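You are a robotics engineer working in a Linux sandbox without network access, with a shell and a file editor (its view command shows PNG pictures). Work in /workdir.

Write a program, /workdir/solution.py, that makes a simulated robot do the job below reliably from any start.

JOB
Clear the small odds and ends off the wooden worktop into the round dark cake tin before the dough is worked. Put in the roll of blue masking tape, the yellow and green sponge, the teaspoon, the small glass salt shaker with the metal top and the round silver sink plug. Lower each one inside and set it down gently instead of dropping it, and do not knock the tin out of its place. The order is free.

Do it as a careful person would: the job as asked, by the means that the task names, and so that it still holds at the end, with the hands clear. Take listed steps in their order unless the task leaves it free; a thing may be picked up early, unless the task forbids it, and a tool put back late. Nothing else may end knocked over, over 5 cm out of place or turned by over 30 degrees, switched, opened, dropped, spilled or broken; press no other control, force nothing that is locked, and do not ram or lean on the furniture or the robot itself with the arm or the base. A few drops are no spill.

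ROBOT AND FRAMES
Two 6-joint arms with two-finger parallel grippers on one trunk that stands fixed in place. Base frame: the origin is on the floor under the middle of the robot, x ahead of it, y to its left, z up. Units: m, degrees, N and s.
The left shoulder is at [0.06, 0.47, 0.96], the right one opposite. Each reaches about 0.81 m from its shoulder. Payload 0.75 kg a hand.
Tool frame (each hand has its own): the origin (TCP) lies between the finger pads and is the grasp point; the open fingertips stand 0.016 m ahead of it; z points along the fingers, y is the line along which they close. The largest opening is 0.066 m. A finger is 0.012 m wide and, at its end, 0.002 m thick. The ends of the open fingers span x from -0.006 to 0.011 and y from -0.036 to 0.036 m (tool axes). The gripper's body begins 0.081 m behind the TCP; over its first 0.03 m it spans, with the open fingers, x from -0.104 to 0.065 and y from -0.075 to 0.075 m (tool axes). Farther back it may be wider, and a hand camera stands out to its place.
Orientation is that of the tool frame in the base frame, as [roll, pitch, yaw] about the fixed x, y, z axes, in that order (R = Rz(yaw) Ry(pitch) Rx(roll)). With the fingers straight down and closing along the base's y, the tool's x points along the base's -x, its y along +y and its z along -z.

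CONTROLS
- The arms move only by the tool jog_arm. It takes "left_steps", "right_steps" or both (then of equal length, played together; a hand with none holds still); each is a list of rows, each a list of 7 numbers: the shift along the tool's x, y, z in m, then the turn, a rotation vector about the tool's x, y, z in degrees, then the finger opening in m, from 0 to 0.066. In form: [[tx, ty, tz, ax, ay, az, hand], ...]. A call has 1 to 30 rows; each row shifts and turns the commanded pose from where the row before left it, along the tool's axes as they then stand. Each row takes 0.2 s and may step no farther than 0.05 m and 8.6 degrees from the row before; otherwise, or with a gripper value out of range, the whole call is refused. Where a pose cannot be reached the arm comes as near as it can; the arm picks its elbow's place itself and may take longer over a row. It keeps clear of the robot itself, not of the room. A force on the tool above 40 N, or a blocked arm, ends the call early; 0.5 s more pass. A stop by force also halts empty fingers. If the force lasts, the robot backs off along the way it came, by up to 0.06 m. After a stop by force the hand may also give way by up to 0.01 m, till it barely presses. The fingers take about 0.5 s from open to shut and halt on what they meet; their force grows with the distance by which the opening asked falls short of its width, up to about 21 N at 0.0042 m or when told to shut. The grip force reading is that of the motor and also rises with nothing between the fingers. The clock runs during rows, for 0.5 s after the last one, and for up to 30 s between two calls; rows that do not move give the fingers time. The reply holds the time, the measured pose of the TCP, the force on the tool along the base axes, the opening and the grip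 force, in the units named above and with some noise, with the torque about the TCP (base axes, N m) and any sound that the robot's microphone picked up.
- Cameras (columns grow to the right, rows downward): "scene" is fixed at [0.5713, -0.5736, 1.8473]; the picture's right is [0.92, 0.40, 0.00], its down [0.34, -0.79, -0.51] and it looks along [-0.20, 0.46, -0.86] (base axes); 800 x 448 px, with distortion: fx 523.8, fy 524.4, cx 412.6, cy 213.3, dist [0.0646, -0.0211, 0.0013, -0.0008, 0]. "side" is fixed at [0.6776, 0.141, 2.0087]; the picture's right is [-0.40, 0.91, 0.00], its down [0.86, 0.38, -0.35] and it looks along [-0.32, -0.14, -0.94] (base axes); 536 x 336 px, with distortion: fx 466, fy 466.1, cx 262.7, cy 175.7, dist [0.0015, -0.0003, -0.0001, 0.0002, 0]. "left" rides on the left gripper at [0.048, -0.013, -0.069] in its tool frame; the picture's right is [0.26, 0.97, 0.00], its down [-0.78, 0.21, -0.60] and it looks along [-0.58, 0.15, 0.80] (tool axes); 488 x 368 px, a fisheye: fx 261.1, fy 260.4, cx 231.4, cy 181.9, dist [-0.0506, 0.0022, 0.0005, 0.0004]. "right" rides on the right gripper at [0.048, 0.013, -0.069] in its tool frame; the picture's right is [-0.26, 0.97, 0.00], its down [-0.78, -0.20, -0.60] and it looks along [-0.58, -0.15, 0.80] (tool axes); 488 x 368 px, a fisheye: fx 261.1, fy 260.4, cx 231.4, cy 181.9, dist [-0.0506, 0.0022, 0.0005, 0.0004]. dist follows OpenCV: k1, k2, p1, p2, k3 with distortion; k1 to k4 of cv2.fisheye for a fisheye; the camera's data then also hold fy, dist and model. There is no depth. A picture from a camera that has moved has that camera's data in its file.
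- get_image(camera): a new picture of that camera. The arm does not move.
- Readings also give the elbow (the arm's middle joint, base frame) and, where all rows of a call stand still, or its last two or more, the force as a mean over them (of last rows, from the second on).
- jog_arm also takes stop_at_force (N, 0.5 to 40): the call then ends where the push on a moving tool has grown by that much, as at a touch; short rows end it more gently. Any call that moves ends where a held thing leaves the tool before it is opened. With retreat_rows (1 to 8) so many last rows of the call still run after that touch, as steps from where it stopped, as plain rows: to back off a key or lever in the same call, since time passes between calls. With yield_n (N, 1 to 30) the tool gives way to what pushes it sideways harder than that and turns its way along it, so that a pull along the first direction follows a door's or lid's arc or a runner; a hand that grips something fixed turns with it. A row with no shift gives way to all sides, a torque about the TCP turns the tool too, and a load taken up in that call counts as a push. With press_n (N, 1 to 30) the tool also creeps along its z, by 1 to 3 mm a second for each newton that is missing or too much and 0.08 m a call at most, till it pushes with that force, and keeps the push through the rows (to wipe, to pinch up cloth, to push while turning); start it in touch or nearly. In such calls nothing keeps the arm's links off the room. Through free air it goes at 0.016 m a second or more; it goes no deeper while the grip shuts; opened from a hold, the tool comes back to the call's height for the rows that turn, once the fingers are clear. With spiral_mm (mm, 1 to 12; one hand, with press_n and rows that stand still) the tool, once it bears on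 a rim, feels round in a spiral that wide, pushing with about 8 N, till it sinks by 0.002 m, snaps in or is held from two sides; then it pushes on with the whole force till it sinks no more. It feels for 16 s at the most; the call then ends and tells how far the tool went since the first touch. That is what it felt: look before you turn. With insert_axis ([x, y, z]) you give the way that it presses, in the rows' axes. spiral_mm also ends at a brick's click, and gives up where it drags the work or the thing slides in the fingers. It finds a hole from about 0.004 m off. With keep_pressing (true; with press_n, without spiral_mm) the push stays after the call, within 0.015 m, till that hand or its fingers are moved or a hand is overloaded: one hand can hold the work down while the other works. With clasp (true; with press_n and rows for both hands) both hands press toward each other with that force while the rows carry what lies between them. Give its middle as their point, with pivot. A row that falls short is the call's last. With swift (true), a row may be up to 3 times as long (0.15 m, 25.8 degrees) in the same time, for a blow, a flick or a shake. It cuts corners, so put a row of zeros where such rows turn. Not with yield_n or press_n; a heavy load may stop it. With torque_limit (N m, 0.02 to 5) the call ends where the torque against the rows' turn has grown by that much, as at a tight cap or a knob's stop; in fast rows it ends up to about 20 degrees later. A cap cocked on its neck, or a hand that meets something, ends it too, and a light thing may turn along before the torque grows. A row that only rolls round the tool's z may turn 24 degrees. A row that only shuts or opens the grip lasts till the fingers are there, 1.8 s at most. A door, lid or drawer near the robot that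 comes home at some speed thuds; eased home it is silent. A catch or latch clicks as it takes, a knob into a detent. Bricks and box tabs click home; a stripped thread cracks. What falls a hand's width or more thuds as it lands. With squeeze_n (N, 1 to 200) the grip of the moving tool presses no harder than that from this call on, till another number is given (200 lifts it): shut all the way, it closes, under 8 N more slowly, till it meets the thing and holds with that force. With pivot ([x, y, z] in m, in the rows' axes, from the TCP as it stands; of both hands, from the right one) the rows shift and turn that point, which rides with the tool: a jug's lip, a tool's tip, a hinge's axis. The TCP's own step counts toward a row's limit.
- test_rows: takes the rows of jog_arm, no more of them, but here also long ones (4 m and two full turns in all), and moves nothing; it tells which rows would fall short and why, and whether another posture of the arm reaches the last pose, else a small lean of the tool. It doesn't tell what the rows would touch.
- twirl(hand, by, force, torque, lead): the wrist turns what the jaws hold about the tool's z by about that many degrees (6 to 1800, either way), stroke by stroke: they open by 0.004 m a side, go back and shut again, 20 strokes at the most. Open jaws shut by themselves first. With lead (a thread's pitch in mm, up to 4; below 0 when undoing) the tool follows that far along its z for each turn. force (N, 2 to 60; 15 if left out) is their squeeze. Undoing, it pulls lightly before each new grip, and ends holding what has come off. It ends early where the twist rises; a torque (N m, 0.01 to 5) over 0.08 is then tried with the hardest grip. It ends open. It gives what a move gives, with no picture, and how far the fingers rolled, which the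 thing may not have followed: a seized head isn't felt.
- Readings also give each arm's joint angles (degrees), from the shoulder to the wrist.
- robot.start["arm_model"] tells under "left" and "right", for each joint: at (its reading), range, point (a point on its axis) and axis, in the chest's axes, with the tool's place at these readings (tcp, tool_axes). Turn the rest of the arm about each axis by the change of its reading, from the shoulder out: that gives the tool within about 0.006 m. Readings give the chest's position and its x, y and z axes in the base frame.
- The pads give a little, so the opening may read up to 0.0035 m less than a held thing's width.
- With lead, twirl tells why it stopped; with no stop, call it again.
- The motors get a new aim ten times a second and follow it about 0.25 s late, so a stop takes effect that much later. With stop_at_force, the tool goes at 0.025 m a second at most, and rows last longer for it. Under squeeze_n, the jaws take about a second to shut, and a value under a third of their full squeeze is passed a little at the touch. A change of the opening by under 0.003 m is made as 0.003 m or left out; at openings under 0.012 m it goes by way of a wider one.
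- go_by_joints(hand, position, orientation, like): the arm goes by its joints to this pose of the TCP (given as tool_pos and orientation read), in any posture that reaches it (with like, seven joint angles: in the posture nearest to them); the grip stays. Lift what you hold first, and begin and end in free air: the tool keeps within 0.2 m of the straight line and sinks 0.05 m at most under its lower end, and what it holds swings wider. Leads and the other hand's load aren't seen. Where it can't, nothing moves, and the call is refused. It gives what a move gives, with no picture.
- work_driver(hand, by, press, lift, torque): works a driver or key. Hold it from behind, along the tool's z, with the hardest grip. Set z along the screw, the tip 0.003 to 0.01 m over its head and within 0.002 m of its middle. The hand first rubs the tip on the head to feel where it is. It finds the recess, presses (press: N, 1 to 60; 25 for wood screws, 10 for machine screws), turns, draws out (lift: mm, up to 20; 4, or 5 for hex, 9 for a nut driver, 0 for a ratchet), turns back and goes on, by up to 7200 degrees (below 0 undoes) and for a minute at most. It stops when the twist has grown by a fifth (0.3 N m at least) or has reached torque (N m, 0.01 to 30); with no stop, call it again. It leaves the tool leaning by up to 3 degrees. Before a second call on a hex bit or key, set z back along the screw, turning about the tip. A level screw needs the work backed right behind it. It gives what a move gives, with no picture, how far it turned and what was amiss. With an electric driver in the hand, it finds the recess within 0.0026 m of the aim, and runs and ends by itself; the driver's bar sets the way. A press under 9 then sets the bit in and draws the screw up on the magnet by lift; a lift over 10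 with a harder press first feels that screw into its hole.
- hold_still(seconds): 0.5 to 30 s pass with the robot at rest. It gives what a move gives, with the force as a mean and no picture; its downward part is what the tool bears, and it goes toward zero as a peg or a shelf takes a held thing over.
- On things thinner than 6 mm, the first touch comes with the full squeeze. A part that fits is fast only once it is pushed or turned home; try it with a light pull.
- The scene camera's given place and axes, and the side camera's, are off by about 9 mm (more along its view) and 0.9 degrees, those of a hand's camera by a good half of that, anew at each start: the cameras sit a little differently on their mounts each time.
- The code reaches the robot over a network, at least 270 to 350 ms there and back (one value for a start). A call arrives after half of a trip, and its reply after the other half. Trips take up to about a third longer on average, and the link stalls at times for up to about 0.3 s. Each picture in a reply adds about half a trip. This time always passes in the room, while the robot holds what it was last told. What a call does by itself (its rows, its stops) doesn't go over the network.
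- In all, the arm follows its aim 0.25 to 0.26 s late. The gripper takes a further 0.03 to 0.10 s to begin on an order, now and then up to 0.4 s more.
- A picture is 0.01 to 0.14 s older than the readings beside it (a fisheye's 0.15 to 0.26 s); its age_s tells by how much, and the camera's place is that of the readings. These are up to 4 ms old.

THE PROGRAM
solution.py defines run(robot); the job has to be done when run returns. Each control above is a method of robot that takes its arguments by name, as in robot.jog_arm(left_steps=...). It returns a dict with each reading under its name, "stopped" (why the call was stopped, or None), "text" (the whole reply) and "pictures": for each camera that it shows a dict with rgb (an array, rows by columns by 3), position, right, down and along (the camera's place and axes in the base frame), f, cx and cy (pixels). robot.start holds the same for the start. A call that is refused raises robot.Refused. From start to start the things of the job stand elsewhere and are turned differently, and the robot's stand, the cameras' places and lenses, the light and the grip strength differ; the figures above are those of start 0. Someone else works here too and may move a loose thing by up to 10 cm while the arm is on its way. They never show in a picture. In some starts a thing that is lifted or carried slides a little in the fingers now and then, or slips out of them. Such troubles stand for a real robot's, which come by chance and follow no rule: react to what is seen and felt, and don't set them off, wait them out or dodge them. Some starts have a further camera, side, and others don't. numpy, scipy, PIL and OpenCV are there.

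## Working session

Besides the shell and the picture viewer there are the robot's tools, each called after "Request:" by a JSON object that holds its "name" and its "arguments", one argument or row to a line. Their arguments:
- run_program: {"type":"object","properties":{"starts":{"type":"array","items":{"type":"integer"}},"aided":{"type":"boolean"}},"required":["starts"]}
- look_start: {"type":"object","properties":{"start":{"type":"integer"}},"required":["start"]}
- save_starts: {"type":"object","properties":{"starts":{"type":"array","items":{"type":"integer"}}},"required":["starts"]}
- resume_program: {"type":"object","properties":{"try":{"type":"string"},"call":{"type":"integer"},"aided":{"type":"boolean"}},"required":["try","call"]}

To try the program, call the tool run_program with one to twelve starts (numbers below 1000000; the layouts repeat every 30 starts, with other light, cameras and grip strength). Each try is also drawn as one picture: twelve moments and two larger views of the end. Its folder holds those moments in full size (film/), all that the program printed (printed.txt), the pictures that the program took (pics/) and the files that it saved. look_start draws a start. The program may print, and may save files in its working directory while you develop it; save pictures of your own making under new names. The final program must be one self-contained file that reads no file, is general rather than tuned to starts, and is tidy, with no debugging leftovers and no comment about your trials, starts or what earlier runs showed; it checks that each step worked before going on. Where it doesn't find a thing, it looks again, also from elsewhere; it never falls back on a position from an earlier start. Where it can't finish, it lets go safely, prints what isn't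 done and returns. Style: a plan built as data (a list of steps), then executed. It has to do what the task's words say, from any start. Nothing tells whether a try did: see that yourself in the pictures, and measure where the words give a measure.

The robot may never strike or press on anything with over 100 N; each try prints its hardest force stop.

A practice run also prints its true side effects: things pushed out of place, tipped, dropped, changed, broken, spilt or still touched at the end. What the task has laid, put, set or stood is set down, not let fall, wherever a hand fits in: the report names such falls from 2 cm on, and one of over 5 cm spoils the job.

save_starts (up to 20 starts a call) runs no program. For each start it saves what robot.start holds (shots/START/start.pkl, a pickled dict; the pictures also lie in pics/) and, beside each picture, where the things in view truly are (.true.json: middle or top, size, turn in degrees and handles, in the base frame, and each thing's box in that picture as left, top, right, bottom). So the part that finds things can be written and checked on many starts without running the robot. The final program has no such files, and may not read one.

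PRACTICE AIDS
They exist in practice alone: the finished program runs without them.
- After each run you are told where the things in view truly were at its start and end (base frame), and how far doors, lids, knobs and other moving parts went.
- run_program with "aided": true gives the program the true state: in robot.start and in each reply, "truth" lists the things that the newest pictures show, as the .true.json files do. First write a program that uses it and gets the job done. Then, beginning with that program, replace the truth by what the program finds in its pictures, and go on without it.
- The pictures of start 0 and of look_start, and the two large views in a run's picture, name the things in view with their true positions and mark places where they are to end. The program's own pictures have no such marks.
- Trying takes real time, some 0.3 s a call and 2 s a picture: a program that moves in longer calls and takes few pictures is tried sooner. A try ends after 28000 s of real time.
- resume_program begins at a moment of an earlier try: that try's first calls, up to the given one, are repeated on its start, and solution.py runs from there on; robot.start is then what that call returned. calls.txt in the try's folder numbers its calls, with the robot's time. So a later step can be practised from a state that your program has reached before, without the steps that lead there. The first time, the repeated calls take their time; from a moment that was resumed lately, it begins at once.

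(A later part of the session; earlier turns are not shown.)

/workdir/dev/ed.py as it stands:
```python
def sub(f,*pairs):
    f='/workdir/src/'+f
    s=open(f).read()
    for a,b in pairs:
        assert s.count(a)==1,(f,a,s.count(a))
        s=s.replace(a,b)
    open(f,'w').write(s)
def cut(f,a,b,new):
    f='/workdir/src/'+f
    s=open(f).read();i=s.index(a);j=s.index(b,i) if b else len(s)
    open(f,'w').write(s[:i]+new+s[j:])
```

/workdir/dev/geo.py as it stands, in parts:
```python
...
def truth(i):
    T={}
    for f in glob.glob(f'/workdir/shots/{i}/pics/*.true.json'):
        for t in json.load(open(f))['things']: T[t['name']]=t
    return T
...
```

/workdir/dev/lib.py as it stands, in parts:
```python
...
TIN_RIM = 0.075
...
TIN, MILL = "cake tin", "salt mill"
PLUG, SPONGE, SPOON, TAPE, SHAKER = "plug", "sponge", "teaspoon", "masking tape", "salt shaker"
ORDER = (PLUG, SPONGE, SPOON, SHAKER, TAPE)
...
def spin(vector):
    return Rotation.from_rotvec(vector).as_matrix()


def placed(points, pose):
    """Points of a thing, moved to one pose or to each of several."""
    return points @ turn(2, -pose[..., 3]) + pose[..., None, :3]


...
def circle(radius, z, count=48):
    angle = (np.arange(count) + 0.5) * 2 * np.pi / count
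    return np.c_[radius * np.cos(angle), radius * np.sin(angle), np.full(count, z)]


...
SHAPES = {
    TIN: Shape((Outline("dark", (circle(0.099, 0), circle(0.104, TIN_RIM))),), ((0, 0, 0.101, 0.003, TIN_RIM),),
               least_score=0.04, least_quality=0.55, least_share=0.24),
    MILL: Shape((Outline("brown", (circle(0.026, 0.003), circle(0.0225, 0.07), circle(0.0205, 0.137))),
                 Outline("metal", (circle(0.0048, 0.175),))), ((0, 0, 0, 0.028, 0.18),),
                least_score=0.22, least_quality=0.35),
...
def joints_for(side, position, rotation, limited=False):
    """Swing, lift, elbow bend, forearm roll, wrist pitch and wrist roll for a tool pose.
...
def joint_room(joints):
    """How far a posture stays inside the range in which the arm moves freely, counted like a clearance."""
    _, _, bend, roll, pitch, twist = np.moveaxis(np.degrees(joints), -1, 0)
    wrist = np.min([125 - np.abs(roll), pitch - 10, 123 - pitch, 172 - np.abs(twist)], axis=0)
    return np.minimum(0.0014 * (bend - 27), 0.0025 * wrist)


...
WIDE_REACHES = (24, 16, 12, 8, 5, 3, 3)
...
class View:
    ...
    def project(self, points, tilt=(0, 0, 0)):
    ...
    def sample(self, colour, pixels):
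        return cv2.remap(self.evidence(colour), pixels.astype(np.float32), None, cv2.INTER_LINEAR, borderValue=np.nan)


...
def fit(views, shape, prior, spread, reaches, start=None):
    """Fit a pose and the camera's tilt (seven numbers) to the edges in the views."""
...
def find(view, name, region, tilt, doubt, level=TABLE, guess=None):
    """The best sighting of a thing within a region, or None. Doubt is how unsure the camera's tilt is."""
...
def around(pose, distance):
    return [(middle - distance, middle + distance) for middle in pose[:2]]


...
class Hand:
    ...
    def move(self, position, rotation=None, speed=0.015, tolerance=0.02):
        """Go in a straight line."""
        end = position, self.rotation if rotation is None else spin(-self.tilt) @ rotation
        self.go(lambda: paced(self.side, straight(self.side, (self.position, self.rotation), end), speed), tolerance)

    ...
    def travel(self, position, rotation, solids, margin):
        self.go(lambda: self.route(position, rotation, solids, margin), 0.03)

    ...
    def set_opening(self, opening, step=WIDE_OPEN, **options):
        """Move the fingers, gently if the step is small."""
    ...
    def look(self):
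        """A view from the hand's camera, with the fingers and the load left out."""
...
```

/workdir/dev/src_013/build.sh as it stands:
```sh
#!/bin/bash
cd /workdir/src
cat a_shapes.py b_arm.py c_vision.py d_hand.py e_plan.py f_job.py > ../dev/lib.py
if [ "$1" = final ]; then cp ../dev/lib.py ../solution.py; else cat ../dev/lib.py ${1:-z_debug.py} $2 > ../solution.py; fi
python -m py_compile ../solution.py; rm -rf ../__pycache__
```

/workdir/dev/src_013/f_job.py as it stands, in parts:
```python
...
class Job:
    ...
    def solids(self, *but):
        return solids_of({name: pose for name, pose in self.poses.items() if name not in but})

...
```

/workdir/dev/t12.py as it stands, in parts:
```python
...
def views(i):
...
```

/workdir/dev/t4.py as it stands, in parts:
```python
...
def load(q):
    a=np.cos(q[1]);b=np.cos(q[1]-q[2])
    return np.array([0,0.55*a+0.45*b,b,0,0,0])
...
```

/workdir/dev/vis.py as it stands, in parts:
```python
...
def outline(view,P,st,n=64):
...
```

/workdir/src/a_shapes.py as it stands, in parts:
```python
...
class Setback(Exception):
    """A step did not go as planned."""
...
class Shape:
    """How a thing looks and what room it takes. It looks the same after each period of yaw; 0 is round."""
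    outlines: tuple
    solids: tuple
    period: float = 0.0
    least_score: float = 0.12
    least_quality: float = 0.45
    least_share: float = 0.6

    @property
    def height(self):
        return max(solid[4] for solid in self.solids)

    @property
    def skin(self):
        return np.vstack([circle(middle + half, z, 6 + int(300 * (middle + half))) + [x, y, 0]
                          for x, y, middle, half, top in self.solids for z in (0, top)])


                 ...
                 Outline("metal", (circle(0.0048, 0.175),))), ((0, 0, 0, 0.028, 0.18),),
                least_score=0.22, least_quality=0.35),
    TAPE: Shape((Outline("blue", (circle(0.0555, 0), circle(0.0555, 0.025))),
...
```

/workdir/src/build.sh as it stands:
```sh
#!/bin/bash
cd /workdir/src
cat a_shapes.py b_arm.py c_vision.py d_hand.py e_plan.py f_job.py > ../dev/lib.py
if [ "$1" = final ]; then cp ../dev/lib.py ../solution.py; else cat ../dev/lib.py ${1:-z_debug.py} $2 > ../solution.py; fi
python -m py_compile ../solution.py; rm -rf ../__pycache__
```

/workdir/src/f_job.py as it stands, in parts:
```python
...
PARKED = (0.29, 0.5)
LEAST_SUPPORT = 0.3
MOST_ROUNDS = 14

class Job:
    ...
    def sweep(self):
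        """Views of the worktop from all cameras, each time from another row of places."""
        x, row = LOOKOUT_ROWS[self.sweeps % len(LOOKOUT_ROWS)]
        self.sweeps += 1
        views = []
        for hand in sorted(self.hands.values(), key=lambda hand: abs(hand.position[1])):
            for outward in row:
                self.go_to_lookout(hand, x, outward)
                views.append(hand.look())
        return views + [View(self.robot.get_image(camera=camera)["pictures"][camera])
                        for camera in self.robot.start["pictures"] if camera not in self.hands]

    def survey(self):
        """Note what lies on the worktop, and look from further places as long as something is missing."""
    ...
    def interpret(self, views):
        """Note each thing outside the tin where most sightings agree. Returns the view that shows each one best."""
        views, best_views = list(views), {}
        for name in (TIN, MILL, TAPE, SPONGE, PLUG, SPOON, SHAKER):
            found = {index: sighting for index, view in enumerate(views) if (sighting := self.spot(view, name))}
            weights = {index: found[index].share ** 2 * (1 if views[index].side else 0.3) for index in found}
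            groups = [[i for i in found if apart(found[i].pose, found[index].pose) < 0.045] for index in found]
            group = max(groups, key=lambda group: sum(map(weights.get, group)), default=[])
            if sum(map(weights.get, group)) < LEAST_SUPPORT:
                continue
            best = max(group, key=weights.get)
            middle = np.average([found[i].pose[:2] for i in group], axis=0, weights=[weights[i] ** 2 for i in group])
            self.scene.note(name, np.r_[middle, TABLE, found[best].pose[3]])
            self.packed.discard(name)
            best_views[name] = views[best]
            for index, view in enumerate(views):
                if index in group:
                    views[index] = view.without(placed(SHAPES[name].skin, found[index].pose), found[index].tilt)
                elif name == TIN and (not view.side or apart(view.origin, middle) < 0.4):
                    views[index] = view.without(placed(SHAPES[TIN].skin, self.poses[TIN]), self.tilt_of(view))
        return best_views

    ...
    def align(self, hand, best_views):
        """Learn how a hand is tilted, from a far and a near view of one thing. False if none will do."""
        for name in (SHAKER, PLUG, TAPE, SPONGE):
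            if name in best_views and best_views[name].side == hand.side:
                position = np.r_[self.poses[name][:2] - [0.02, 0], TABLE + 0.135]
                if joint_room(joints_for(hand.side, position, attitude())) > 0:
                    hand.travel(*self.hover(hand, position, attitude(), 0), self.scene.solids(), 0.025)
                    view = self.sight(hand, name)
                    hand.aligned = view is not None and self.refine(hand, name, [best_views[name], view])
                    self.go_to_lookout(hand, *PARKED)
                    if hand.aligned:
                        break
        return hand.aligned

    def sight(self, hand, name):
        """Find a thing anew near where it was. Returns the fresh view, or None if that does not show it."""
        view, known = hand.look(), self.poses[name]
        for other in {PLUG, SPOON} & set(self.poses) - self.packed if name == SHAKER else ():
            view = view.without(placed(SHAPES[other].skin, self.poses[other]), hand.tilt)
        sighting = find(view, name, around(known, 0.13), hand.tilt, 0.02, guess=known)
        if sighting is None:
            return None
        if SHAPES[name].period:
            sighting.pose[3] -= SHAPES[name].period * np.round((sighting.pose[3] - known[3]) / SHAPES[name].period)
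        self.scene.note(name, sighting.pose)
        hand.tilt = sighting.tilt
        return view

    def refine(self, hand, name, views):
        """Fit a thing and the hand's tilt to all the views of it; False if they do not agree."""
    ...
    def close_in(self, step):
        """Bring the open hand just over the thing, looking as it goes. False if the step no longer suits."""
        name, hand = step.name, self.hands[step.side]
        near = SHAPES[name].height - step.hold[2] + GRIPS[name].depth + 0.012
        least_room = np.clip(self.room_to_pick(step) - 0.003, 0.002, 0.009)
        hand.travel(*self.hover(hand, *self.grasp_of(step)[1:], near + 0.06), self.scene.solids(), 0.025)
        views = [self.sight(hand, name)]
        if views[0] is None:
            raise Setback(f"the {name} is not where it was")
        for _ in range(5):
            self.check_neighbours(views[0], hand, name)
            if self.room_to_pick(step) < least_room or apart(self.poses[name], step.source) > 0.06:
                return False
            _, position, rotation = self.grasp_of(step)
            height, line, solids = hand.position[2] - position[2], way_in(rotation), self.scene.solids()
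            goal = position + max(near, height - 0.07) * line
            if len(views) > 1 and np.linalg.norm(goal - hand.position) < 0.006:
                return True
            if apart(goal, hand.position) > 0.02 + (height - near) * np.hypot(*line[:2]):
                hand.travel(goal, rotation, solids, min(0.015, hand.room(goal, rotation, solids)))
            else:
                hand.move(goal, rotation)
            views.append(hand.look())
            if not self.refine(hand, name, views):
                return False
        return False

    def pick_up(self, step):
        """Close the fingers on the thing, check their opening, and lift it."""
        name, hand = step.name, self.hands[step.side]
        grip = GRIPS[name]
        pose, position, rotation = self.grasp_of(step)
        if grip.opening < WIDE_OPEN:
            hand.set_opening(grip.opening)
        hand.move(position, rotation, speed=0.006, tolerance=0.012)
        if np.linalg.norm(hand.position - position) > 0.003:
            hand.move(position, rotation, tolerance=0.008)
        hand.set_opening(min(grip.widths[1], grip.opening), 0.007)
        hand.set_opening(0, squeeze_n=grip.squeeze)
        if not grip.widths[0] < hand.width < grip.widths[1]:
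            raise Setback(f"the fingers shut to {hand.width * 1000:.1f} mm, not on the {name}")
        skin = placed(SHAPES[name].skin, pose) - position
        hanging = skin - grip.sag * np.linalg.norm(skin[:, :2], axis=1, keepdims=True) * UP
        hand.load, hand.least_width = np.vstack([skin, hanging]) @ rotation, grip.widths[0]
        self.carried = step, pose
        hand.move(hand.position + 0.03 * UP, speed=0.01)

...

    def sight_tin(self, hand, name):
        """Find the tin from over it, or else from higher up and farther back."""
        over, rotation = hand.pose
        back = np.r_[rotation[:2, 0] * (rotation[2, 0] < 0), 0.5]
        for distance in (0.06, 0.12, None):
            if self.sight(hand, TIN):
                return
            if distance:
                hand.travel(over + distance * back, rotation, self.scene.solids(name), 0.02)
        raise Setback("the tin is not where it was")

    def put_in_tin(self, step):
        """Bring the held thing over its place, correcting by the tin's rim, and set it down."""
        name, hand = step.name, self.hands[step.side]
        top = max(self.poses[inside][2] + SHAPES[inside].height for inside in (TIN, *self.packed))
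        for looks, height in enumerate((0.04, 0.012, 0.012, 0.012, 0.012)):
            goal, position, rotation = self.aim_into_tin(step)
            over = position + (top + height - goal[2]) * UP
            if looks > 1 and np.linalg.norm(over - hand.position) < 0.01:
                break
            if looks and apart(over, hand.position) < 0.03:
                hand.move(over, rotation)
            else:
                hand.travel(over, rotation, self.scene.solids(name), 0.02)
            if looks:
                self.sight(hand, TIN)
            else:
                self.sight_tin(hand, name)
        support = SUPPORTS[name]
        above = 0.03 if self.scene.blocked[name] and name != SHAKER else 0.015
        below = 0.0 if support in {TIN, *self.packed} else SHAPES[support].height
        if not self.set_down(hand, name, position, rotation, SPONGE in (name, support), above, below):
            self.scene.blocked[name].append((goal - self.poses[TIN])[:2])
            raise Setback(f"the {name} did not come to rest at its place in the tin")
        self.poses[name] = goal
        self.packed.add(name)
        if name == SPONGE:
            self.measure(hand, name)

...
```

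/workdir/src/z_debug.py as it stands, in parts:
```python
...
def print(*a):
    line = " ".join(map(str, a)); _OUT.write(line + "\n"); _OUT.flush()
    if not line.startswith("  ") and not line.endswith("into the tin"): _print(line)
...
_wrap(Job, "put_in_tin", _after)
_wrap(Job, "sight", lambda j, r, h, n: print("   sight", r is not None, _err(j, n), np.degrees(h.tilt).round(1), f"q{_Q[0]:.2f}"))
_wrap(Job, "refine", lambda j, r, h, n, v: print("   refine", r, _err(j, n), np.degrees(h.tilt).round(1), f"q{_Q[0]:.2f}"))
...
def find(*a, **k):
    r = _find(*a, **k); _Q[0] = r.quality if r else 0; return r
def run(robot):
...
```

```bash
cd /workdir/dev; cat > y7.py <<'E'
from logs import *
H=pickle.load(open('held.pkl','rb'));R=[]
for run,v in H:
    w=v.width*1e3;n=SPOON if w<10 else None
    ext=np.ptp(v.load@v.rot.T,axis=0)
    n=SPOON if w<10 else TAPE if min(ext[:2])>.1 else SHAKER if ext[2]>.08 else PLUG if max(ext[:2])<.075 else SPONGE
    if n not in v.truth or TIN not in v.truth: continue
    known=v.poses[TIN];tt=np.array(v.truth[TIN]['centre'])
    rot=spin(v.tilt)@v.rot
    k=len(v.load)//2;P=v.load[:k]@rot.T+v.pivot;mid=(P.min(0)+P.max(0))/2
    held=(np.array(v.truth[n]['centre'])-mid)[:2]
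    s=find(v,TIN,around(known,.13),v.tilt,.02,guess=known)
    g=fit([v],SHAPES[TIN],np.r_[known,v.tilt],np.array([.01,.01,.004,0,.02,.02,.01]),WIDE_REACHES)
    rim=placed(circle(.104,TIN_RIM),known)
    vis=np.isfinite(v.sample('dark',v.project(rim,v.tilt)[None])).mean()
    e=lambda p:np.linalg.norm(p[:2]-tt[:2]+held)*1e3
    lean=np.degrees(np.arcsin(-rot[2,0]))
    R.append((run,n,lean,vis,s.share if s else 0,e(s.pose) if s else np.nan,g.quality,g.share,e(g.pose),e(known)))
pickle.dump(R,open('y7.pkl','wb'))
for n in ORDER:
    A=np.array([r[2:] for r in R if r[1]==n])
    print(n)
    for lo,hi in ((0,.1),(.1,.2),(.2,.27),(.27,.35),(.35,.45),(.45,1.1)):
        m=A[(A[:,1]>=lo)&(A[:,1]<hi)]
        if len(m): ok=m[:,2]>0;print(f'  vis {lo} n {len(m)} found {ok.sum()} share {m[ok,2].mean() if ok.any() else 0:.2f} err',np.percentile(m[ok,3],[50,90,100]).round() if ok.any() else '','guess-fit',np.percentile(m[ok,6],[50,90,100]).round() if ok.any() else '','prior',np.percentile(m[:,7],[50,90,100]).round())
E
python y7.py
```

```text
plug
  vis 0.1 n 1 found 0 share 0.00 err  guess-fit  prior [5. 5. 5.]
  vis 0.2 n 10 found 4 share 0.17 err [9. 9. 9.] guess-fit [9. 9. 9.] prior [ 4.  9. 10.]
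  vis 0.27 n 12 found 10 share 0.21 err [ 4. 10. 11.] guess-fit [ 3. 10. 11.] prior [ 5. 10. 11.]
  vis 0.35 n 12 found 12 share 0.34 err [2. 6. 7.] guess-fit [ 2.  6. 17.] prior [ 5.  8. 16.]
  vis 0.45 n 22 found 22 share 0.52 err [2. 4. 7.] guess-fit [2. 4. 7.] prior [ 4.  7. 19.]
sponge
  vis 0.2 n 1 found 1 share 0.27 err [2. 2. 2.] guess-fit [2. 2. 2.] prior [2. 2. 2.]
  vis 0.27 n 14 found 14 share 0.26 err [3. 5. 7.] guess-fit [3. 5. 7.] prior [2. 3. 8.]
  vis 0.35 n 11 found 11 share 0.32 err [2. 5. 7.] guess-fit [2. 5. 7.] prior [2. 6. 7.]
  vis 0.45 n 2 found 2 share 0.38 err [5. 6. 7.] guess-fit [5. 6. 7.] prior [7. 8. 8.]
teaspoon
  vis 0.27 n 6 found 6 share 0.25 err [3. 8. 8.] guess-fit [3. 8. 8.] prior [4. 7. 8.]
  vis 0.35 n 19 found 14 share 0.34 err [ 5.  8. 11.] guess-fit [ 4.  7. 10.] prior [ 5. 13. 16.]
  vis 0.45 n 23 found 21 share 0.45 err [5. 7. 8.] guess-fit [5. 7. 8.] prior [ 8. 15. 19.]
salt shaker
  vis 0.1 n 5 found 3 share 0.17 err [2. 3. 3.] guess-fit [4. 4. 4.] prior [4. 6. 7.]
  vis 0.2 n 13 found 10 share 0.19 err [ 2.  5. 11.] guess-fit [2. 4. 8.] prior [ 4.  8. 11.]
  vis 0.27 n 9 found 9 share 0.23 err [2. 8. 8.] guess-fit [2. 6. 8.] prior [2. 5. 9.]
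  vis 0.35 n 17 found 16 share 0.29 err [4. 5. 6.] guess-fit [4. 4. 6.] prior [ 4.  9. 10.]
  vis 0.45 n 6 found 6 share 0.41 err [3. 3. 3.] guess-fit [3. 4. 4.] prior [ 4. 10. 10.]
masking tape
  vis 0 n 42 found 0 share 0.00 err  guess-fit  prior [ 9. 14. 17.]
  vis 0.1 n 5 found 5 share 0.18 err [3. 7. 8.] guess-fit [3. 6. 8.] prior [3. 6. 7.]
  vis 0.2 n 19 found 15 share 0.20 err [  4.  11. 357.] guess-fit [  5.  11. 359.] prior [  5.  12. 367.]
  vis 0.27 n 19 found 19 share 0.28 err [  5. 428. 493.] guess-fit [  5. 428. 493.] prior [  8. 428. 493.]
  vis 0.35 n 20 found 20 share 0.35 err [ 12. 407. 498.] guess-fit [ 12. 407. 498.] prior [ 12. 407. 501.]
  vis 0.45 n 3 found 3 share 0.34 err [413. 441. 448.] guess-fit [413. 441. 448.] prior [412. 441. 448.]
```

```bash
cd /workdir/src; cat > /tmp/e5.py <<'E'
from ed import *
sub('a_shapes.py',
('''    least_share: float = 0.6
''','''    least_share: float = 0.6
    least_support: float = 0.3
'''),
('least_score=0.22, least_quality=0.35),','least_score=0.27, least_quality=0.3, least_support=0.12),'),
('''    """How a thing looks and what room it takes. It looks the same after each period of yaw; 0 is round."""
''','''    """How a thing looks and what room it takes. It looks the same after each period of yaw; 0 is round.

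    To count as seen it needs a score in the search, a quality of fit, a share of its outline in sight,
    and in a survey the support of enough views.
    """
'''),
)
sub('f_job.py',
('LEAST_SUPPORT = 0.3\n','GOOD_SHARE = 0.22\n'),
('< LEAST_SUPPORT:','< SHAPES[name].least_support:'),
('''                    view = self.sight(hand, name)
                    hand.aligned = view is not None and self.refine(hand, name, [best_views[name], view])
''','''                    views = [best_views[name], hand.look()]
                    hand.aligned = self.sight(hand, name, views[1]) and self.refine(hand, name, views)
'''),
('''    def sight(self, hand, name):
        """Find a thing anew near where it was. Returns the fresh view, or None if that does not show it."""
        view, known = hand.look(), self.poses[name]
''','''    def sight(self, hand, name, view, least_share=0.0):
        """Find a thing anew near where it was. False unless the view shows that much of its outline."""
        known = self.poses[name]
'''),
('''        if sighting is None:
            return None
        if SHAPES''','''        if sighting is None or sighting.share < least_share:
            return False
        if SHAPES'''),
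('''        hand.tilt = sighting.tilt
        return view
''','''        hand.tilt = sighting.tilt
        return True
'''),
('''        views = [self.sight(hand, name)]
        if views[0] is None:
''','''        views = [hand.look()]
        if not self.sight(hand, name, views[0]):
'''),
('''        if np.linalg.norm(hand.position - position) > 0.003:
            hand.move(position, rotation, tolerance=0.008)
''','''        for _ in range(2):
            # Going back up would turn the shoulder's friction round, which is less exact than staying low.
            goal = np.r_[position[:2], min(position[2], hand.position[2])]
            if np.linalg.norm(hand.position - goal) > 0.003:
                hand.move(goal, rotation, tolerance=0.008)
                hand.set_opening(grip.opening)
'''),
('''                self.sight(hand, TIN)
''','''                self.sight(hand, TIN, hand.look(), GOOD_SHARE)
'''),
)
cut('f_job.py','    def sight_tin','    def put_in_tin','''    def sight_tin(self, hand, name):
        """Find the tin from over it, or else from places beside that where more of its rim is in sight."""
        view, (over, rotation) = hand.look(), hand.pose
        if self.sight(hand, TIN, view, GOOD_SHARE):
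            return
        shifts = np.vstack([circle(0.05, 0, 12), circle(0.085, 0, 12)])
        rim = placed(SHAPES[TIN].outlines[0].loops[1], self.poses[TIN])
        in_sight = np.isfinite(view.sample("dark", view.project(rim - shifts[:, None], hand.tilt))).mean(1)
        beyond = np.minimum(joint_room(joints_for(hand.side, over + shifts, rotation)), 0)
        for shift in shifts[np.argsort(np.linalg.norm(shifts, axis=1) - in_sight - 10 * beyond)[:3]]:
            hand.travel(over + shift, rotation, self.scene.solids(name), 0.02)
            if self.sight(hand, TIN, hand.look(), GOOD_SHARE):
                return
        if not self.sight(hand, TIN, view):
            raise Setback("the tin is not where it was")

''')
sub('z_debug.py',
('''lambda j, r, h, n: print("   sight", r is not None,''','''lambda j, r, h, n, *a: print("   sight", r,'''),
('''_Q[0] = r.quality if r else 0; return r''','''_Q[0] = (r.share if a[1] == TIN else r.quality) if r else 0; return r'''),
)
E
PYTHONPATH=../dev python /tmp/e5.py; ./build.sh; cd ../dev; cat > y8.py <<'E'
from logs import *
H=pickle.load(open('held.pkl','rb'));seen=set()
for run,v in H:
    known=v.poses[TIN];rot=spin(v.tilt)@v.rot
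    rim=placed(circle(.104,TIN_RIM),known)
    vis=np.isfinite(v.sample('dark',v.project(rim,v.tilt)[None])).mean()
    if vis>.25 or (run,len(v.packed)) in seen: continue
    seen.add((run,len(v.packed)))
    shifts = np.vstack([circle(0.05, 0, 12), circle(0.085, 0, 12)])
    s=np.isfinite(v.sample("dark", v.project(rim - shifts[:, None], v.tilt))).mean(1)
    b=np.minimum(joint_room(joints_for(v.side, v.pivot + shifts, rot)), 0)
    o=np.argsort(np.linalg.norm(shifts,axis=1)-s-10*b)[:3]
    print(run,len(v.packed),v.side[0],f'{vis:.2f}',[(tuple((shifts[i,:2]*100).round().astype(int).tolist()),round(s[i],2),round(b[i]*1e3)) for i in o])
E
python y8.py | sed 's/np.float64//g'
```

```text
013_start0 0 l 0.25 [((-2, 8), (0.44), 0), ((-6, 6), (0.44), 0), ((-1, 5), (0.38), 0)]
013_start10 3 r 0.19 [((2, -8), (0.65), 0), ((-2, -8), (0.6), 0), ((1, -5), (0.54), 0)]
013_start14 4 r 0.23 [((-8, -2), (0.42), 0), ((-6, -6), (0.4), 0), ((-4, -4), (0.35), 0)]
013_start2 3 l 0.23 [((2, 8), (0.58), 0), ((1, 5), (0.4), 0), ((-2, 8), (0.38), 0)]
013_start26 2 l 0.23 [((-8, 2), (0.38), 0), ((-5, 1), (0.33), 0), ((-8, -2), (0.33), 0)]
013_start28 3 l 0.17 [((6, 6), (0.31), 0), ((8, 2), (0.29), 0), ((1, 5), (0.25), 0)]
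013_start28 4 l 0.21 [((2, 8), (0.65), 0), ((6, 6), (0.62), 0), ((-2, 8), (0.48), 0)]
013_start3 1 r 0.25 [((-1, -5), (0.31), 0), ((-4, -4), (0.25), 0), ((1, -5), (0.25), 0)]
013_start3 4 r 0.25 [((-2, -8), (0.67), 0), ((2, -8), (0.62), 0), ((-1, -5), (0.54), 0)]
013_start4 3 l 0.25 [((4, 4), (0.42), 0), ((6, 6), (0.44), 0), ((2, 8), (0.42), 0)]
013_start4 4 l 0.17 [((-2, 8), (0.42), 0), ((2, 8), (0.38), 0), ((-1, 5), (0.33), 0)]
013_start5 3 l 0.21 [((6, 6), (0.38), 0), ((2, 8), (0.31), 0), ((4, 4), (0.27), 0)]
013_start7 3 l 0.19 [((5, 1), (0.29), 0), ((6, 6), (0.29), 0), ((4, 4), (0.25), 0)]
013_start7 4 l 0.21 [((2, 8), (0.69), 0), ((6, 6), (0.67), 0), ((1, 5), (0.62), 0)]
013_start9 0 r 0.25 [((-8, 2), (0.42), 0), ((-5, 1), (0.35), 0), ((-5, -1), (0.29), 0)]
013_start9 1 r 0.25 [((4, -4), (0.35), 0), ((1, -5), (0.25), 0), ((-4, 4), (0.31), -8)]
013_start9 3 l 0.25 [((6, 6), (0.52), 0), ((8, 2), (0.38), 0), ((5, 1), (0.33), 0)]
014_start0 0 r 0.23 [((-6, -6), (0.42), 0), ((-2, -8), (0.38), 0), ((-4, -4), (0.33), 0)]
014_start0 4 l 0.06 [((4, 4), (0.29), -2), ((1, 5), (0.25), 0), ((2, 8), (0.27), 0)]
014_start10 3 r 0.23 [((-8, 2), (0.69), 0), ((-8, -2), (0.67), 0), ((-5, -1), (0.58), 0)]
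014_start11 4 l 0.06 [((5, 1), (0.29), -2), ((-1, 5), (0.25), 0), ((1, 5), (0.23), 0)]
014_start20 3 r 0.23 [((-8, -2), (0.46), 0), ((-8, 2), (0.44), 0), ((-5, -1), (0.4), 0)]
014_start20 4 l 0.25 [((-8, 2), (0.46), 0), ((-5, 1), (0.38), 0), ((-6, 6), (0.38), 0)]
014_start21 3 l 0.17 [((-2, 8), (0.38), 0), ((2, 8), (0.33), 0), ((-1, 5), (0.27), 0)]
014_start27 0 l 0.17 [((-6, 6), (0.35), 0), ((-2, 8), (0.31), 0), ((1, 5), (0.27), 0)]
014_start27 3 l 0.21 [((-2, 8), (0.42), 0), ((2, 8), (0.42), 0), ((-8, -2), (0.35), 0)]
014_start27 4 l 0.23 [((5, 1), (0.29), 0), ((6, 6), (0.31), 0), ((4, 4), (0.27), 0)]
014_start3 4 r 0.21 [((-5, -1), (0.29), 0), ((-6, -6), (0.31), 0), ((-4, 4), (0.27), 0)]
014_start5 4 l 0.21 [((5, 1), (0.29), 0), ((6, 6), (0.29), 0), ((4, 4), (0.25), 0)]
```

```bash
cd /workdir/src; cat > /tmp/e6.py <<'E'
from ed import *
sub('f_job.py',
('''        view, (over, rotation) = hand.look(), hand.pose
        if self.sight(hand, TIN, view, GOOD_SHARE):
            return
''','''        views, (over, rotation) = [hand.look()], hand.pose
        if self.sight(hand, TIN, views[0], GOOD_SHARE):
            return
'''),
('''        in_sight = np.isfinite(view.sample("dark", view.project(rim - shifts[:, None], hand.tilt))).mean(1)
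''','''        in_sight = np.isfinite(views[0].sample("dark", views[0].project(rim - shifts[:, None], hand.tilt))).mean(1)
'''),
('''            if self.sight(hand, TIN, hand.look(), GOOD_SHARE):
                return
        if not self.sight(hand, TIN, view):
''','''            views.append(hand.look())
            if self.sight(hand, TIN, views[-1], GOOD_SHARE):
                return
        if not any(self.sight(hand, TIN, view) for view in views):
'''),
('enumerate((0.04, 0.012, 0.012, 0.012, 0.012))','enumerate((0.03, 0.012, 0.012, 0.012, 0.012))'),
)
E
PYTHONPATH=../dev python /tmp/e6.py; ./build.sh
```

```text
(no output)
```

Request:
{"name": "run_program", "arguments": {
  "starts": [0,11,50,57,17,23,24,25,31,36,38,44],
  "aided": true
}}

```text
start 0: the program ran to its end; ended at 519 s after 207 calls; force stops 0; side effects: none; picture: runs/015_start0/film.png
truly, at the start (base frame, m): masking tape middle [0.379, 0.399, 0.912], turned -143.0 degrees; cake tin middle [0.483, 0.01, 0.937], turned -90.0 degrees; sponge middle [0.483, -0.344, 0.916]; teaspoon middle [0.527, 0.19, 0.907], turned 39.0 degrees; salt shaker middle [0.38, 0.205, 0.944], turned -164.0 degrees; plug middle [0.455, -0.182, 0.913], turned -117.0 degrees; salt mill middle [0.5, -0.48, 0.99], turned -90.0 degrees
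truly, at the end (base frame, m): masking tape middle [0.486, -0.008, 0.953], turned -178.0 degrees; cake tin middle [0.483, 0.01, 0.937], turned -90.0 degrees; sponge middle [0.487, -0.023, 0.92]; teaspoon middle [0.469, -0.011, 0.939], turned -30.0 degrees; salt shaker middle [0.457, 0.061, 0.948], turned -163.0 degrees; plug middle [0.524, 0.051, 0.917], turned -89.0 degrees; salt mill middle [0.5, -0.48, 0.99], turned -90.0 degrees; kitchen scale tare button middle [0.359, 0.805, 0.919], slid to -0.0 (shut 0.0, open 0.002)
truly, parts that move: kitchen scale tare button slides from 0 (shut) to 2 (open) mm: -0 at the start, -0 to -0 on the way, -0 at the end; right pantry cupboard door turns from 0 (shut) to 108 (open) degrees: 0 at the start, 0 to 0 on the way, 0 at the end; left pantry cupboard door turns from 0 (shut) to 108 (open) degrees: 0 at the start, 0 to 0 on the way, 0 at the end; top tool unit drawer slides from 0 (shut) to 475 (open) mm: 0 at the start, 0 to 0 on the way, 0 at the end
sponge: right hand, to a handier place
teaspoon: left hand, to a handier place
All five things are in the tin.
cpu 84 robot 518.7

start 11: the program ran to its end; ended at 635 s after 252 calls; force stops 0; side effects: none; picture: runs/015_start11/film.png
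truly, at the start (base frame, m): masking tape middle [0.426, 0.303, 0.912], turned 4.0 degrees; cake tin middle [0.374, -0.078, 0.937], turned -178.0 degrees; sponge middle [0.444, -0.477, 0.916]; teaspoon middle [0.476, 0.108, 0.907], turned -19.0 degrees; salt shaker middle [0.39, 0.205, 0.944], turned 176.0 degrees; plug middle [0.415, -0.323, 0.913], turned 156.0 degrees; kitchen scale tare button middle [0.309, 0.705, 0.919], slid to -0.0 (shut 0.0, open 0.002); kitchen scale middle [0.395, 0.76, 0.909], turned -90.0 degrees
truly, at the end (base frame, m): masking tape middle [0.364, -0.092, 0.952], turned -36.0 degrees; cake tin middle [0.374, -0.078, 0.937], turned -178.0 degrees; sponge middle [0.355, -0.109, 0.92]; teaspoon middle [0.351, -0.094, 0.94], turned -47.0 degrees; salt shaker middle [0.375, -0.018, 0.948], turned 147.0 degrees; plug middle [0.426, -0.065, 0.917], turned 170.0 degrees; salt mill middle [0.45, -0.58, 0.99], turned -90.0 degrees; kitchen scale tare button middle [0.309, 0.705, 0.919], slid to -0.0 (shut 0.0, open 0.002); kitchen scale middle [0.395, 0.76, 0.909], turned -90.0 degrees
truly, parts that move: kitchen scale tare button slides from 0 (shut) to 2 (open) mm: -0 at the start, -0 to -0 on the way, -0 at the end; left pantry cupboard door turns from 0 (shut) to 108 (open) degrees: 0 at the start, 0 to 0 on the way, 0 at the end; second tool unit drawer slides from 0 (shut) to 475 (open) mm: 0 at the start, 0 to 0 on the way, 0 at the end
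   !! 234s stopped in row 4 (left hand): the held thing left the tool; the commanded pose is now the  []
Setback: the load has left the left hand
teaspoon: left hand, to a handier place
   !! 314s stopped in row 5 (left hand): the held thing left the tool; the commanded pose is now the  []
Setback: the load has left the left hand
teaspoon: left hand, to a handier place
All five things are in the tin.
cpu 141 robot 633.3

start 50: the program ran to its end; ended at 461 s after 186 calls; force stops 0; side effects: none; picture: runs/015_start50/film.png
truly, at the start (base frame, m): masking tape middle [0.409, 0.276, 0.912], turned 151.0 degrees; cake tin middle [0.41, -0.139, 0.937], turned 174.0 degrees; sponge middle [0.434, -0.438, 0.916]; teaspoon middle [0.439, 0.039, 0.907], turned 23.0 degrees; salt shaker middle [0.331, 0.133, 0.944], turned -144.0 degrees; plug middle [0.312, -0.325, 0.913], turned -63.0 degrees; kitchen scale tare button middle [0.309, 0.705, 0.919], slid to -0.0 (shut 0.0, open 0.002); kitchen scale middle [0.395, 0.76, 0.909], turned -90.0 degrees; salt mill middle [0.45, -0.58, 0.99], turned -90.0 degrees
truly, at the end (base frame, m): masking tape middle [0.386, -0.134, 0.952], turned 137.0 degrees; cake tin middle [0.411, -0.14, 0.937], turned 174.0 degrees; sponge middle [0.377, -0.13, 0.92]; teaspoon middle [0.384, -0.141, 0.938], turned 89.0 degrees; salt shaker middle [0.467, -0.117, 0.948], turned 171.0 degrees; plug middle [0.441, -0.184, 0.917], turned -54.0 degrees; salt mill middle [0.45, -0.58, 0.99], turned -90.0 degrees; kitchen scale tare button middle [0.309, 0.705, 0.919], slid to -0.0 (shut 0.0, open 0.002); kitchen scale middle [0.395, 0.76, 0.909], turned -90.0 degrees
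truly, parts that move: kitchen scale tare button slides from 0 (shut) to 2 (open) mm: -0 at the start, -0 to -0 on the way, -0 at the end; top tool unit drawer slides from 0 (shut) to 475 (open) mm: 0 at the start, 0 to 0 on the way, 0 at the end; right pantry cupboard door turns from 0 (shut) to 108 (open) degrees: 0 at the start, 0 to 0 on the way, 0 at the end; left pantry cupboard door turns from 0 (shut) to 108 (open) degrees: 0 at the start, 0 to 0 on the way, 0 at the end; second tool unit drawer slides from 0 (shut) to 475 (open) mm: 0 at the start, 0 to 0 on the way, 0 at the end
All five things are in the tin.
cpu 121 robot 460.4

start 57: the program ran to its end; ended at 478 s after 198 calls; force stops 0; side effects: none; picture: runs/015_start57/film.png
truly, at the start (base frame, m): masking tape middle [0.396, 0.456, 0.912], turned 102.0 degrees; cake tin middle [0.483, 0.01, 0.937], turned -90.0 degrees; sponge middle [0.52, -0.176, 0.916]; teaspoon middle [0.514, 0.221, 0.907], turned 109.0 degrees; salt shaker middle [0.363, 0.252, 0.944], turned 131.0 degrees; plug middle [0.426, -0.322, 0.913], turned 108.0 degrees; salt mill middle [0.5, -0.48, 0.99], turned -90.0 degrees
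truly, at the end (base frame, m): masking tape middle [0.493, 0.047, 0.953], turned 79.0 degrees; cake tin middle [0.483, 0.01, 0.937], turned -90.0 degrees; sponge middle [0.49, 0.044, 0.92]; teaspoon middle [0.498, 0.037, 0.938], turned 152.0 degrees; salt shaker middle [0.454, -0.041, 0.948], turned 101.0 degrees; plug middle [0.528, -0.032, 0.917], turned 95.0 degrees; salt mill middle [0.5, -0.48, 0.99], turned -90.0 degrees; kitchen scale tare button middle [0.359, 0.805, 0.919], slid to -0.0 (shut 0.0, open 0.002)
truly, parts that move: kitchen scale tare button slides from 0 (shut) to 2 (open) mm: -0 at the start, -0 to -0 on the way, -0 at the end; right pantry cupboard door turns from 0 (shut) to 108 (open) degrees: 0 at the start, 0 to 0 on the way, 0 at the end; left pantry cupboard door turns from 0 (shut) to 108 (open) degrees: 0 at the start, 0 to 0 on the way, 0 at the end
plug: right hand, to a handier place
All five things are in the tin.
cpu 77 robot 477.8

start 17: the program ran to its end; ended at 423 s after 179 calls; force stops 0; side effects: none; picture: runs/015_start17/film.png
truly, at the start (base frame, m): masking tape middle [0.296, 0.401, 0.912], turned -114.0 degrees; cake tin middle [0.335, -0.051, 0.937], turned 33.0 degrees; sponge middle [0.376, -0.383, 0.916]; teaspoon middle [0.338, 0.268, 0.907], turned 175.0 degrees; salt shaker middle [0.402, 0.164, 0.944], turned 78.0 degrees; plug middle [0.281, -0.259, 0.913], turned 135.0 degrees
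truly, at the end (base frame, m): masking tape middle [0.316, -0.03, 0.953], turned -177.0 degrees; cake tin middle [0.335, -0.051, 0.937], turned 33.0 degrees; sponge middle [0.305, -0.023, 0.92]; teaspoon middle [0.308, -0.039, 0.939], turned 76.0 degrees; salt shaker middle [0.354, -0.106, 0.948], turned 63.0 degrees; plug middle [0.385, -0.039, 0.917], turned 136.0 degrees; salt mill middle [0.4, -0.53, 0.99], turned -90.0 degrees; kitchen scale tare button middle [0.259, 0.755, 0.919], slid to -0.0 (shut 0.0, open 0.002); kitchen scale middle [0.345, 0.81, 0.909], turned -90.0 degrees
truly, parts that move: kitchen scale tare button slides from 0 (shut) to 2 (open) mm: -0 at the start, -0 to -0 on the way, -0 at the end; top tool unit drawer slides from 0 (shut) to 475 (open) mm: 0 at the start, 0 to 0 on the way, 0 at the end
All five things are in the tin.
cpu 83 robot 423.0

start 23: the program ran to its end; ended at 876 s after 350 calls; force stops 0; side effects: none; picture: runs/015_start23/film.png
truly, at the start (base frame, m): masking tape middle [0.406, 0.372, 0.912], turned -36.0 degrees; cake tin middle [0.433, -0.04, 0.937], turned -90.0 degrees; sponge middle [0.441, -0.402, 0.916]; teaspoon middle [0.455, 0.162, 0.907], turned 55.0 degrees; salt shaker middle [0.348, 0.121, 0.944], turned 149.0 degrees; plug middle [0.359, -0.199, 0.913], turned 79.0 degrees
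truly, at the end (base frame, m): masking tape middle [0.432, -0.012, 0.953], turned -78.0 degrees; cake tin middle [0.433, -0.04, 0.937], turned -90.0 degrees; sponge middle [0.425, -0.007, 0.92]; teaspoon middle [0.446, -0.02, 0.935], turned 150.0 degrees; salt shaker middle [0.348, 0.121, 0.944], turned 149.0 degrees; plug middle [0.483, -0.059, 0.917], turned 80.0 degrees; salt mill middle [0.45, -0.53, 0.99], turned -90.0 degrees; kitchen scale tare button middle [0.309, 0.755, 0.919], slid to -0.0 (shut 0.0, open 0.002); kitchen scale middle [0.395, 0.81, 0.909], turned -90.0 degrees
truly, parts that move: kitchen scale tare button slides from 0 (shut) to 2 (open) mm: -0 at the start, -0 to -0 on the way, -0 at the end; top tool unit drawer slides from 0 (shut) to 475 (open) mm: 0 at the start, 0 to 0 on the way, 0 at the end
Setback: the salt shaker is not where it was
Setback: the salt shaker is not where it was
Setback: the salt shaker is not where it was
Setback: the salt shaker is not where it was
Setback: the salt shaker is not where it was
Setback: the salt shaker is not where it was
Setback: the salt shaker is not where it was
Setback: the salt shaker is not where it was
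Setback: the salt shaker is not where it was
Setback: the salt shaker is not where it was
Not done: salt shaker
cpu 215 robot 875.5

start 24: the program ran to its end; ended at 547 s after 226 calls; force stops 0; side effects: none; picture: runs/015_start24/film.png
truly, at the start (base frame, m): masking tape middle [0.464, 0.302, 0.912], turned -178.0 degrees; cake tin middle [0.413, -0.044, 0.937], turned -4.0 degrees; sponge middle [0.472, -0.302, 0.916]; teaspoon middle [0.361, 0.134, 0.907], turned 167.0 degrees; salt shaker middle [0.317, 0.263, 0.944], turned -20.0 degrees; plug middle [0.331, -0.368, 0.913], turned -33.0 degrees
truly, at the end (base frame, m): masking tape middle [0.399, -0.015, 0.951], turned 154.0 degrees; cake tin middle [0.412, -0.044, 0.937], turned -4.0 degrees; sponge middle [0.387, -0.007, 0.92]; teaspoon middle [0.406, -0.015, 0.936], turned -171.0 degrees; salt shaker middle [0.411, -0.103, 0.948], turned -57.0 degrees; plug middle [0.465, -0.059, 0.917], turned -20.0 degrees; salt mill middle [0.45, -0.53, 0.99], turned -90.0 degrees; kitchen scale tare button middle [0.309, 0.755, 0.919], slid to -0.0 (shut 0.0, open 0.002); kitchen scale middle [0.395, 0.81, 0.909], turned -90.0 degrees
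truly, parts that move: kitchen scale tare button slides from 0 (shut) to 2 (open) mm: -0 at the start, -0 to -0 on the way, -0 at the end; right pantry cupboard door turns from 0 (shut) to 108 (open) degrees: 0 at the start, 0 to 0 on the way, 0 at the end; left pantry cupboard door turns from 0 (shut) to 108 (open) degrees: 0 at the start, 0 to 0 on the way, 0 at the end
   !! 351s stopped in row 10 (left hand): the held thing left the tool; the commanded pose is now the []
Setback: the load has left the left hand
All five things are in the tin.
cpu 149 robot 545.0

start 25: the program ran to its end; ended at 464 s after 199 calls; force stops 0; side effects: none; picture: runs/015_start25/film.png
truly, at the start (base frame, m): masking tape middle [0.429, 0.454, 0.912], turned 98.0 degrees; cake tin middle [0.402, -0.012, 0.937], turned 11.0 degrees; sponge middle [0.469, -0.259, 0.916]; teaspoon middle [0.447, 0.219, 0.907], turned 2.0 degrees; salt shaker middle [0.335, 0.205, 0.944], turned -158.0 degrees; plug middle [0.356, -0.391, 0.913], turned -50.0 degrees
truly, at the end (base frame, m): masking tape middle [0.419, -0.001, 0.952], turned 60.0 degrees; cake tin middle [0.402, -0.012, 0.937], turned 10.0 degrees; sponge middle [0.436, 0.002, 0.92]; teaspoon middle [0.427, 0.002, 0.939], turned 106.0 degrees; salt shaker middle [0.389, -0.084, 0.948], turned -173.0 degrees; plug middle [0.353, 0.002, 0.917], turned -2.0 degrees; salt mill middle [0.45, -0.53, 0.99], turned -90.0 degrees; kitchen scale tare button middle [0.309, 0.755, 0.919], slid to -0.0 (shut 0.0, open 0.002); kitchen scale middle [0.395, 0.81, 0.909], turned -90.0 degrees
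truly, parts that move: kitchen scale tare button slides from 0 (shut) to 2 (open) mm: -0 at the start, -0 to -0 on the way, -0 at the end; right pantry cupboard door turns from 0 (shut) to 108 (open) degrees: 0 at the start, 0 to 0 on the way, 0 at the end; left pantry cupboard door turns from 0 (shut) to 108 (open) degrees: 0 at the start, 0 to 0 on the way, 0 at the end
All five things are in the tin.
cpu 104 robot 464.2

start 31: the program ran to its end; ended at 406 s after 167 calls; force stops 0; side effects: none; picture: runs/015_start31/film.png
truly, at the start (base frame, m): masking tape middle [0.445, 0.431, 0.912], turned -25.0 degrees; cake tin middle [0.402, -0.024, 0.937], turned -77.0 degrees; sponge middle [0.43, -0.4, 0.916]; teaspoon middle [0.434, 0.239, 0.907], turned 19.0 degrees; salt shaker middle [0.31, 0.196, 0.944], turned 24.0 degrees; plug middle [0.328, -0.25, 0.913], turned -14.0 degrees
truly, at the end (base frame, m): masking tape middle [0.383, 0.006, 0.954], turned -65.0 degrees; cake tin middle [0.402, -0.024, 0.937], turned -77.0 degrees; sponge middle [0.381, 0.013, 0.92]; teaspoon middle [0.38, -0.008, 0.938], turned 65.0 degrees; salt shaker middle [0.397, -0.081, 0.948], turned 11.0 degrees; plug middle [0.452, -0.036, 0.917], turned -15.0 degrees; salt mill middle [0.45, -0.53, 0.99], turned -90.0 degrees; kitchen scale tare button middle [0.309, 0.755, 0.919], slid to -0.0 (shut 0.0, open 0.002); kitchen scale middle [0.395, 0.81, 0.909], turned -90.0 degrees
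truly, parts that move: kitchen scale tare button slides from 0 (shut) to 2 (open) mm: -0 at the start, -0 to -0 on the way, -0 at the end; right pantry cupboard door turns from 0 (shut) to 108 (open) degrees: 0 at the start, 0 to 0 on the way, 0 at the end; left pantry cupboard door turns from 0 (shut) to 108 (open) degrees: 0 at the start, 0 to 0 on the way, 0 at the end; top tool unit drawer slides from 0 (shut) to 475 (open) mm: 0 at the start, 0 to 0 on the way, 0 at the end
All five things are in the tin.
cpu 79 robot 405.7

start 36: the program ran to its end; ended at 448 s after 181 calls; force stops 0; side effects: none; picture: runs/015_start36/film.png
truly, at the start (base frame, m): masking tape middle [0.424, 0.362, 0.912], turned 105.0 degrees; cake tin middle [0.4, -0.052, 0.937], turned -83.0 degrees; sponge middle [0.388, -0.379, 0.916]; teaspoon middle [0.454, 0.15, 0.907], turned -137.0 degrees; salt shaker middle [0.351, 0.11, 0.944], turned -104.0 degrees; plug middle [0.416, -0.233, 0.913], turned 123.0 degrees
truly, at the end (base frame, m): masking tape middle [0.391, -0.062, 0.949], turned 74.0 degrees; cake tin middle [0.4, -0.052, 0.937], turned -83.0 degrees; sponge middle [0.376, -0.085, 0.92]; teaspoon middle [0.375, -0.072, 0.94], turned -37.0 degrees; salt shaker middle [0.459, -0.031, 0.948], turned -149.0 degrees; plug middle [0.391, -0.001, 0.917], turned 152.0 degrees; salt mill middle [0.45, -0.53, 0.99], turned -90.0 degrees; kitchen scale tare button middle [0.309, 0.755, 0.919], slid to -0.0 (shut 0.0, open 0.002); kitchen scale middle [0.395, 0.81, 0.909], turned -90.0 degrees
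truly, parts that move: kitchen scale tare button slides from 0 (shut) to 2 (open) mm: -0 at the start, -0 to -0 on the way, -0 at the end; top tool unit drawer slides from 0 (shut) to 475 (open) mm: 0 at the start, 0 to 0 on the way, 0 at the end
All five things are in the tin.
cpu 79 robot 447.4

start 38: the program ran to its end; ended at 442 s after 179 calls; force stops 0; side effects: none; picture: runs/015_start38/film.png
truly, at the start (base frame, m): masking tape middle [0.391, 0.362, 0.912], turned 166.0 degrees; cake tin middle [0.352, -0.11, 0.937], turned -7.0 degrees; sponge middle [0.437, -0.398, 0.916]; teaspoon middle [0.34, 0.173, 0.907], turned 164.0 degrees; salt shaker middle [0.401, 0.075, 0.944], turned -68.0 degrees; plug middle [0.274, -0.446, 0.913], turned 72.0 degrees; kitchen scale tare button middle [0.259, 0.705, 0.919], slid to -0.0 (shut 0.0, open 0.002); kitchen scale middle [0.345, 0.76, 0.909], turned -90.0 degrees; salt mill middle [0.4, -0.58, 0.99], turned -90.0 degrees
truly, at the end (base frame, m): masking tape middle [0.313, -0.102, 0.953], turned 114.0 degrees; cake tin middle [0.352, -0.11, 0.937], turned -7.0 degrees; sponge middle [0.318, -0.097, 0.92]; teaspoon middle [0.316, -0.115, 0.938], turned 88.0 degrees; salt shaker middle [0.412, -0.091, 0.948], turned -98.0 degrees; plug middle [0.381, -0.155, 0.917], turned 105.0 degrees; salt mill middle [0.4, -0.58, 0.99], turned -90.0 degrees; kitchen scale tare button middle [0.259, 0.705, 0.919], slid to -0.0 (shut 0.0, open 0.002); kitchen scale middle [0.345, 0.76, 0.909], turned -90.0 degrees
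truly, parts that move: kitchen scale tare button slides from 0 (shut) to 2 (open) mm: -0 at the start, -0 to -0 on the way, -0 at the end; top tool unit drawer slides from 0 (shut) to 475 (open) mm: 0 at the start, 0 to 0 on the way, 0 at the end; right pantry cupboard door turns from 0 (shut) to 108 (open) degrees: 0 at the start, 0 to 0 on the way, 0 at the end
All five things are in the tin.
cpu 91 robot 442.1

start 44: the program ran to its end; ended at 618 s after 256 calls; force stops 0; side effects: none; picture: runs/015_start44/film.png
truly, at the start (base frame, m): masking tape middle [0.399, 0.407, 0.912], turned 13.0 degrees; cake tin middle [0.455, -0.106, 0.937], turned -2.0 degrees; sponge middle [0.54, -0.29, 0.916]; teaspoon middle [0.504, 0.157, 0.907], turned -171.0 degrees; salt shaker middle [0.384, 0.107, 0.944], turned 2.0 degrees; plug middle [0.45, -0.335, 0.913], turned 67.0 degrees; salt mill middle [0.5, -0.53, 0.99], turned -90.0 degrees
truly, at the end (base frame, m): masking tape middle [0.421, -0.095, 0.954], turned -6.0 degrees; cake tin middle [0.456, -0.105, 0.937], turned -3.0 degrees; sponge middle [0.421, -0.087, 0.92]; teaspoon middle [0.45, -0.096, 0.94], turned 135.0 degrees; salt shaker middle [0.51, -0.064, 0.948], turned -18.0 degrees; plug middle [0.496, -0.136, 0.917], turned 86.0 degrees; salt mill middle [0.5, -0.53, 0.99], turned -90.0 degrees; kitchen scale tare button middle [0.359, 0.755, 0.919], slid to -0.0 (shut 0.0, open 0.002); kitchen scale middle [0.445, 0.81, 0.909], turned -90.0 degrees
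truly, parts that move: kitchen scale tare button slides from 0 (shut) to 2 (open) mm: -0 at the start, -0 to -0 on the way, -0 at the end; top tool unit drawer slides from 0 (shut) to 475 (open) mm: 0 at the start, 0 to 0 on the way, 0 at the end; left pantry cupboard door turns from 0 (shut) to 108 (open) degrees: 0 at the start, 0 to 0 on the way, 0 at the end; second tool unit drawer slides from 0 (shut) to 475 (open) mm: 0 at the start, 0 to 0 on the way, 0 at the end
teaspoon: left hand, to a handier place
   !! 214s stopped in row 5 (left hand): the held thing left the tool; the commanded pose is now the  []
Setback: the load has left the left hand
teaspoon: left hand, to a handier place
   !! 471s stopped in row 9 (left hand): the held thing left the tool; the commanded pose is now the  []
Setback: the load has left the left hand
All five things are in the tin.
cpu 112 robot 616.4
```

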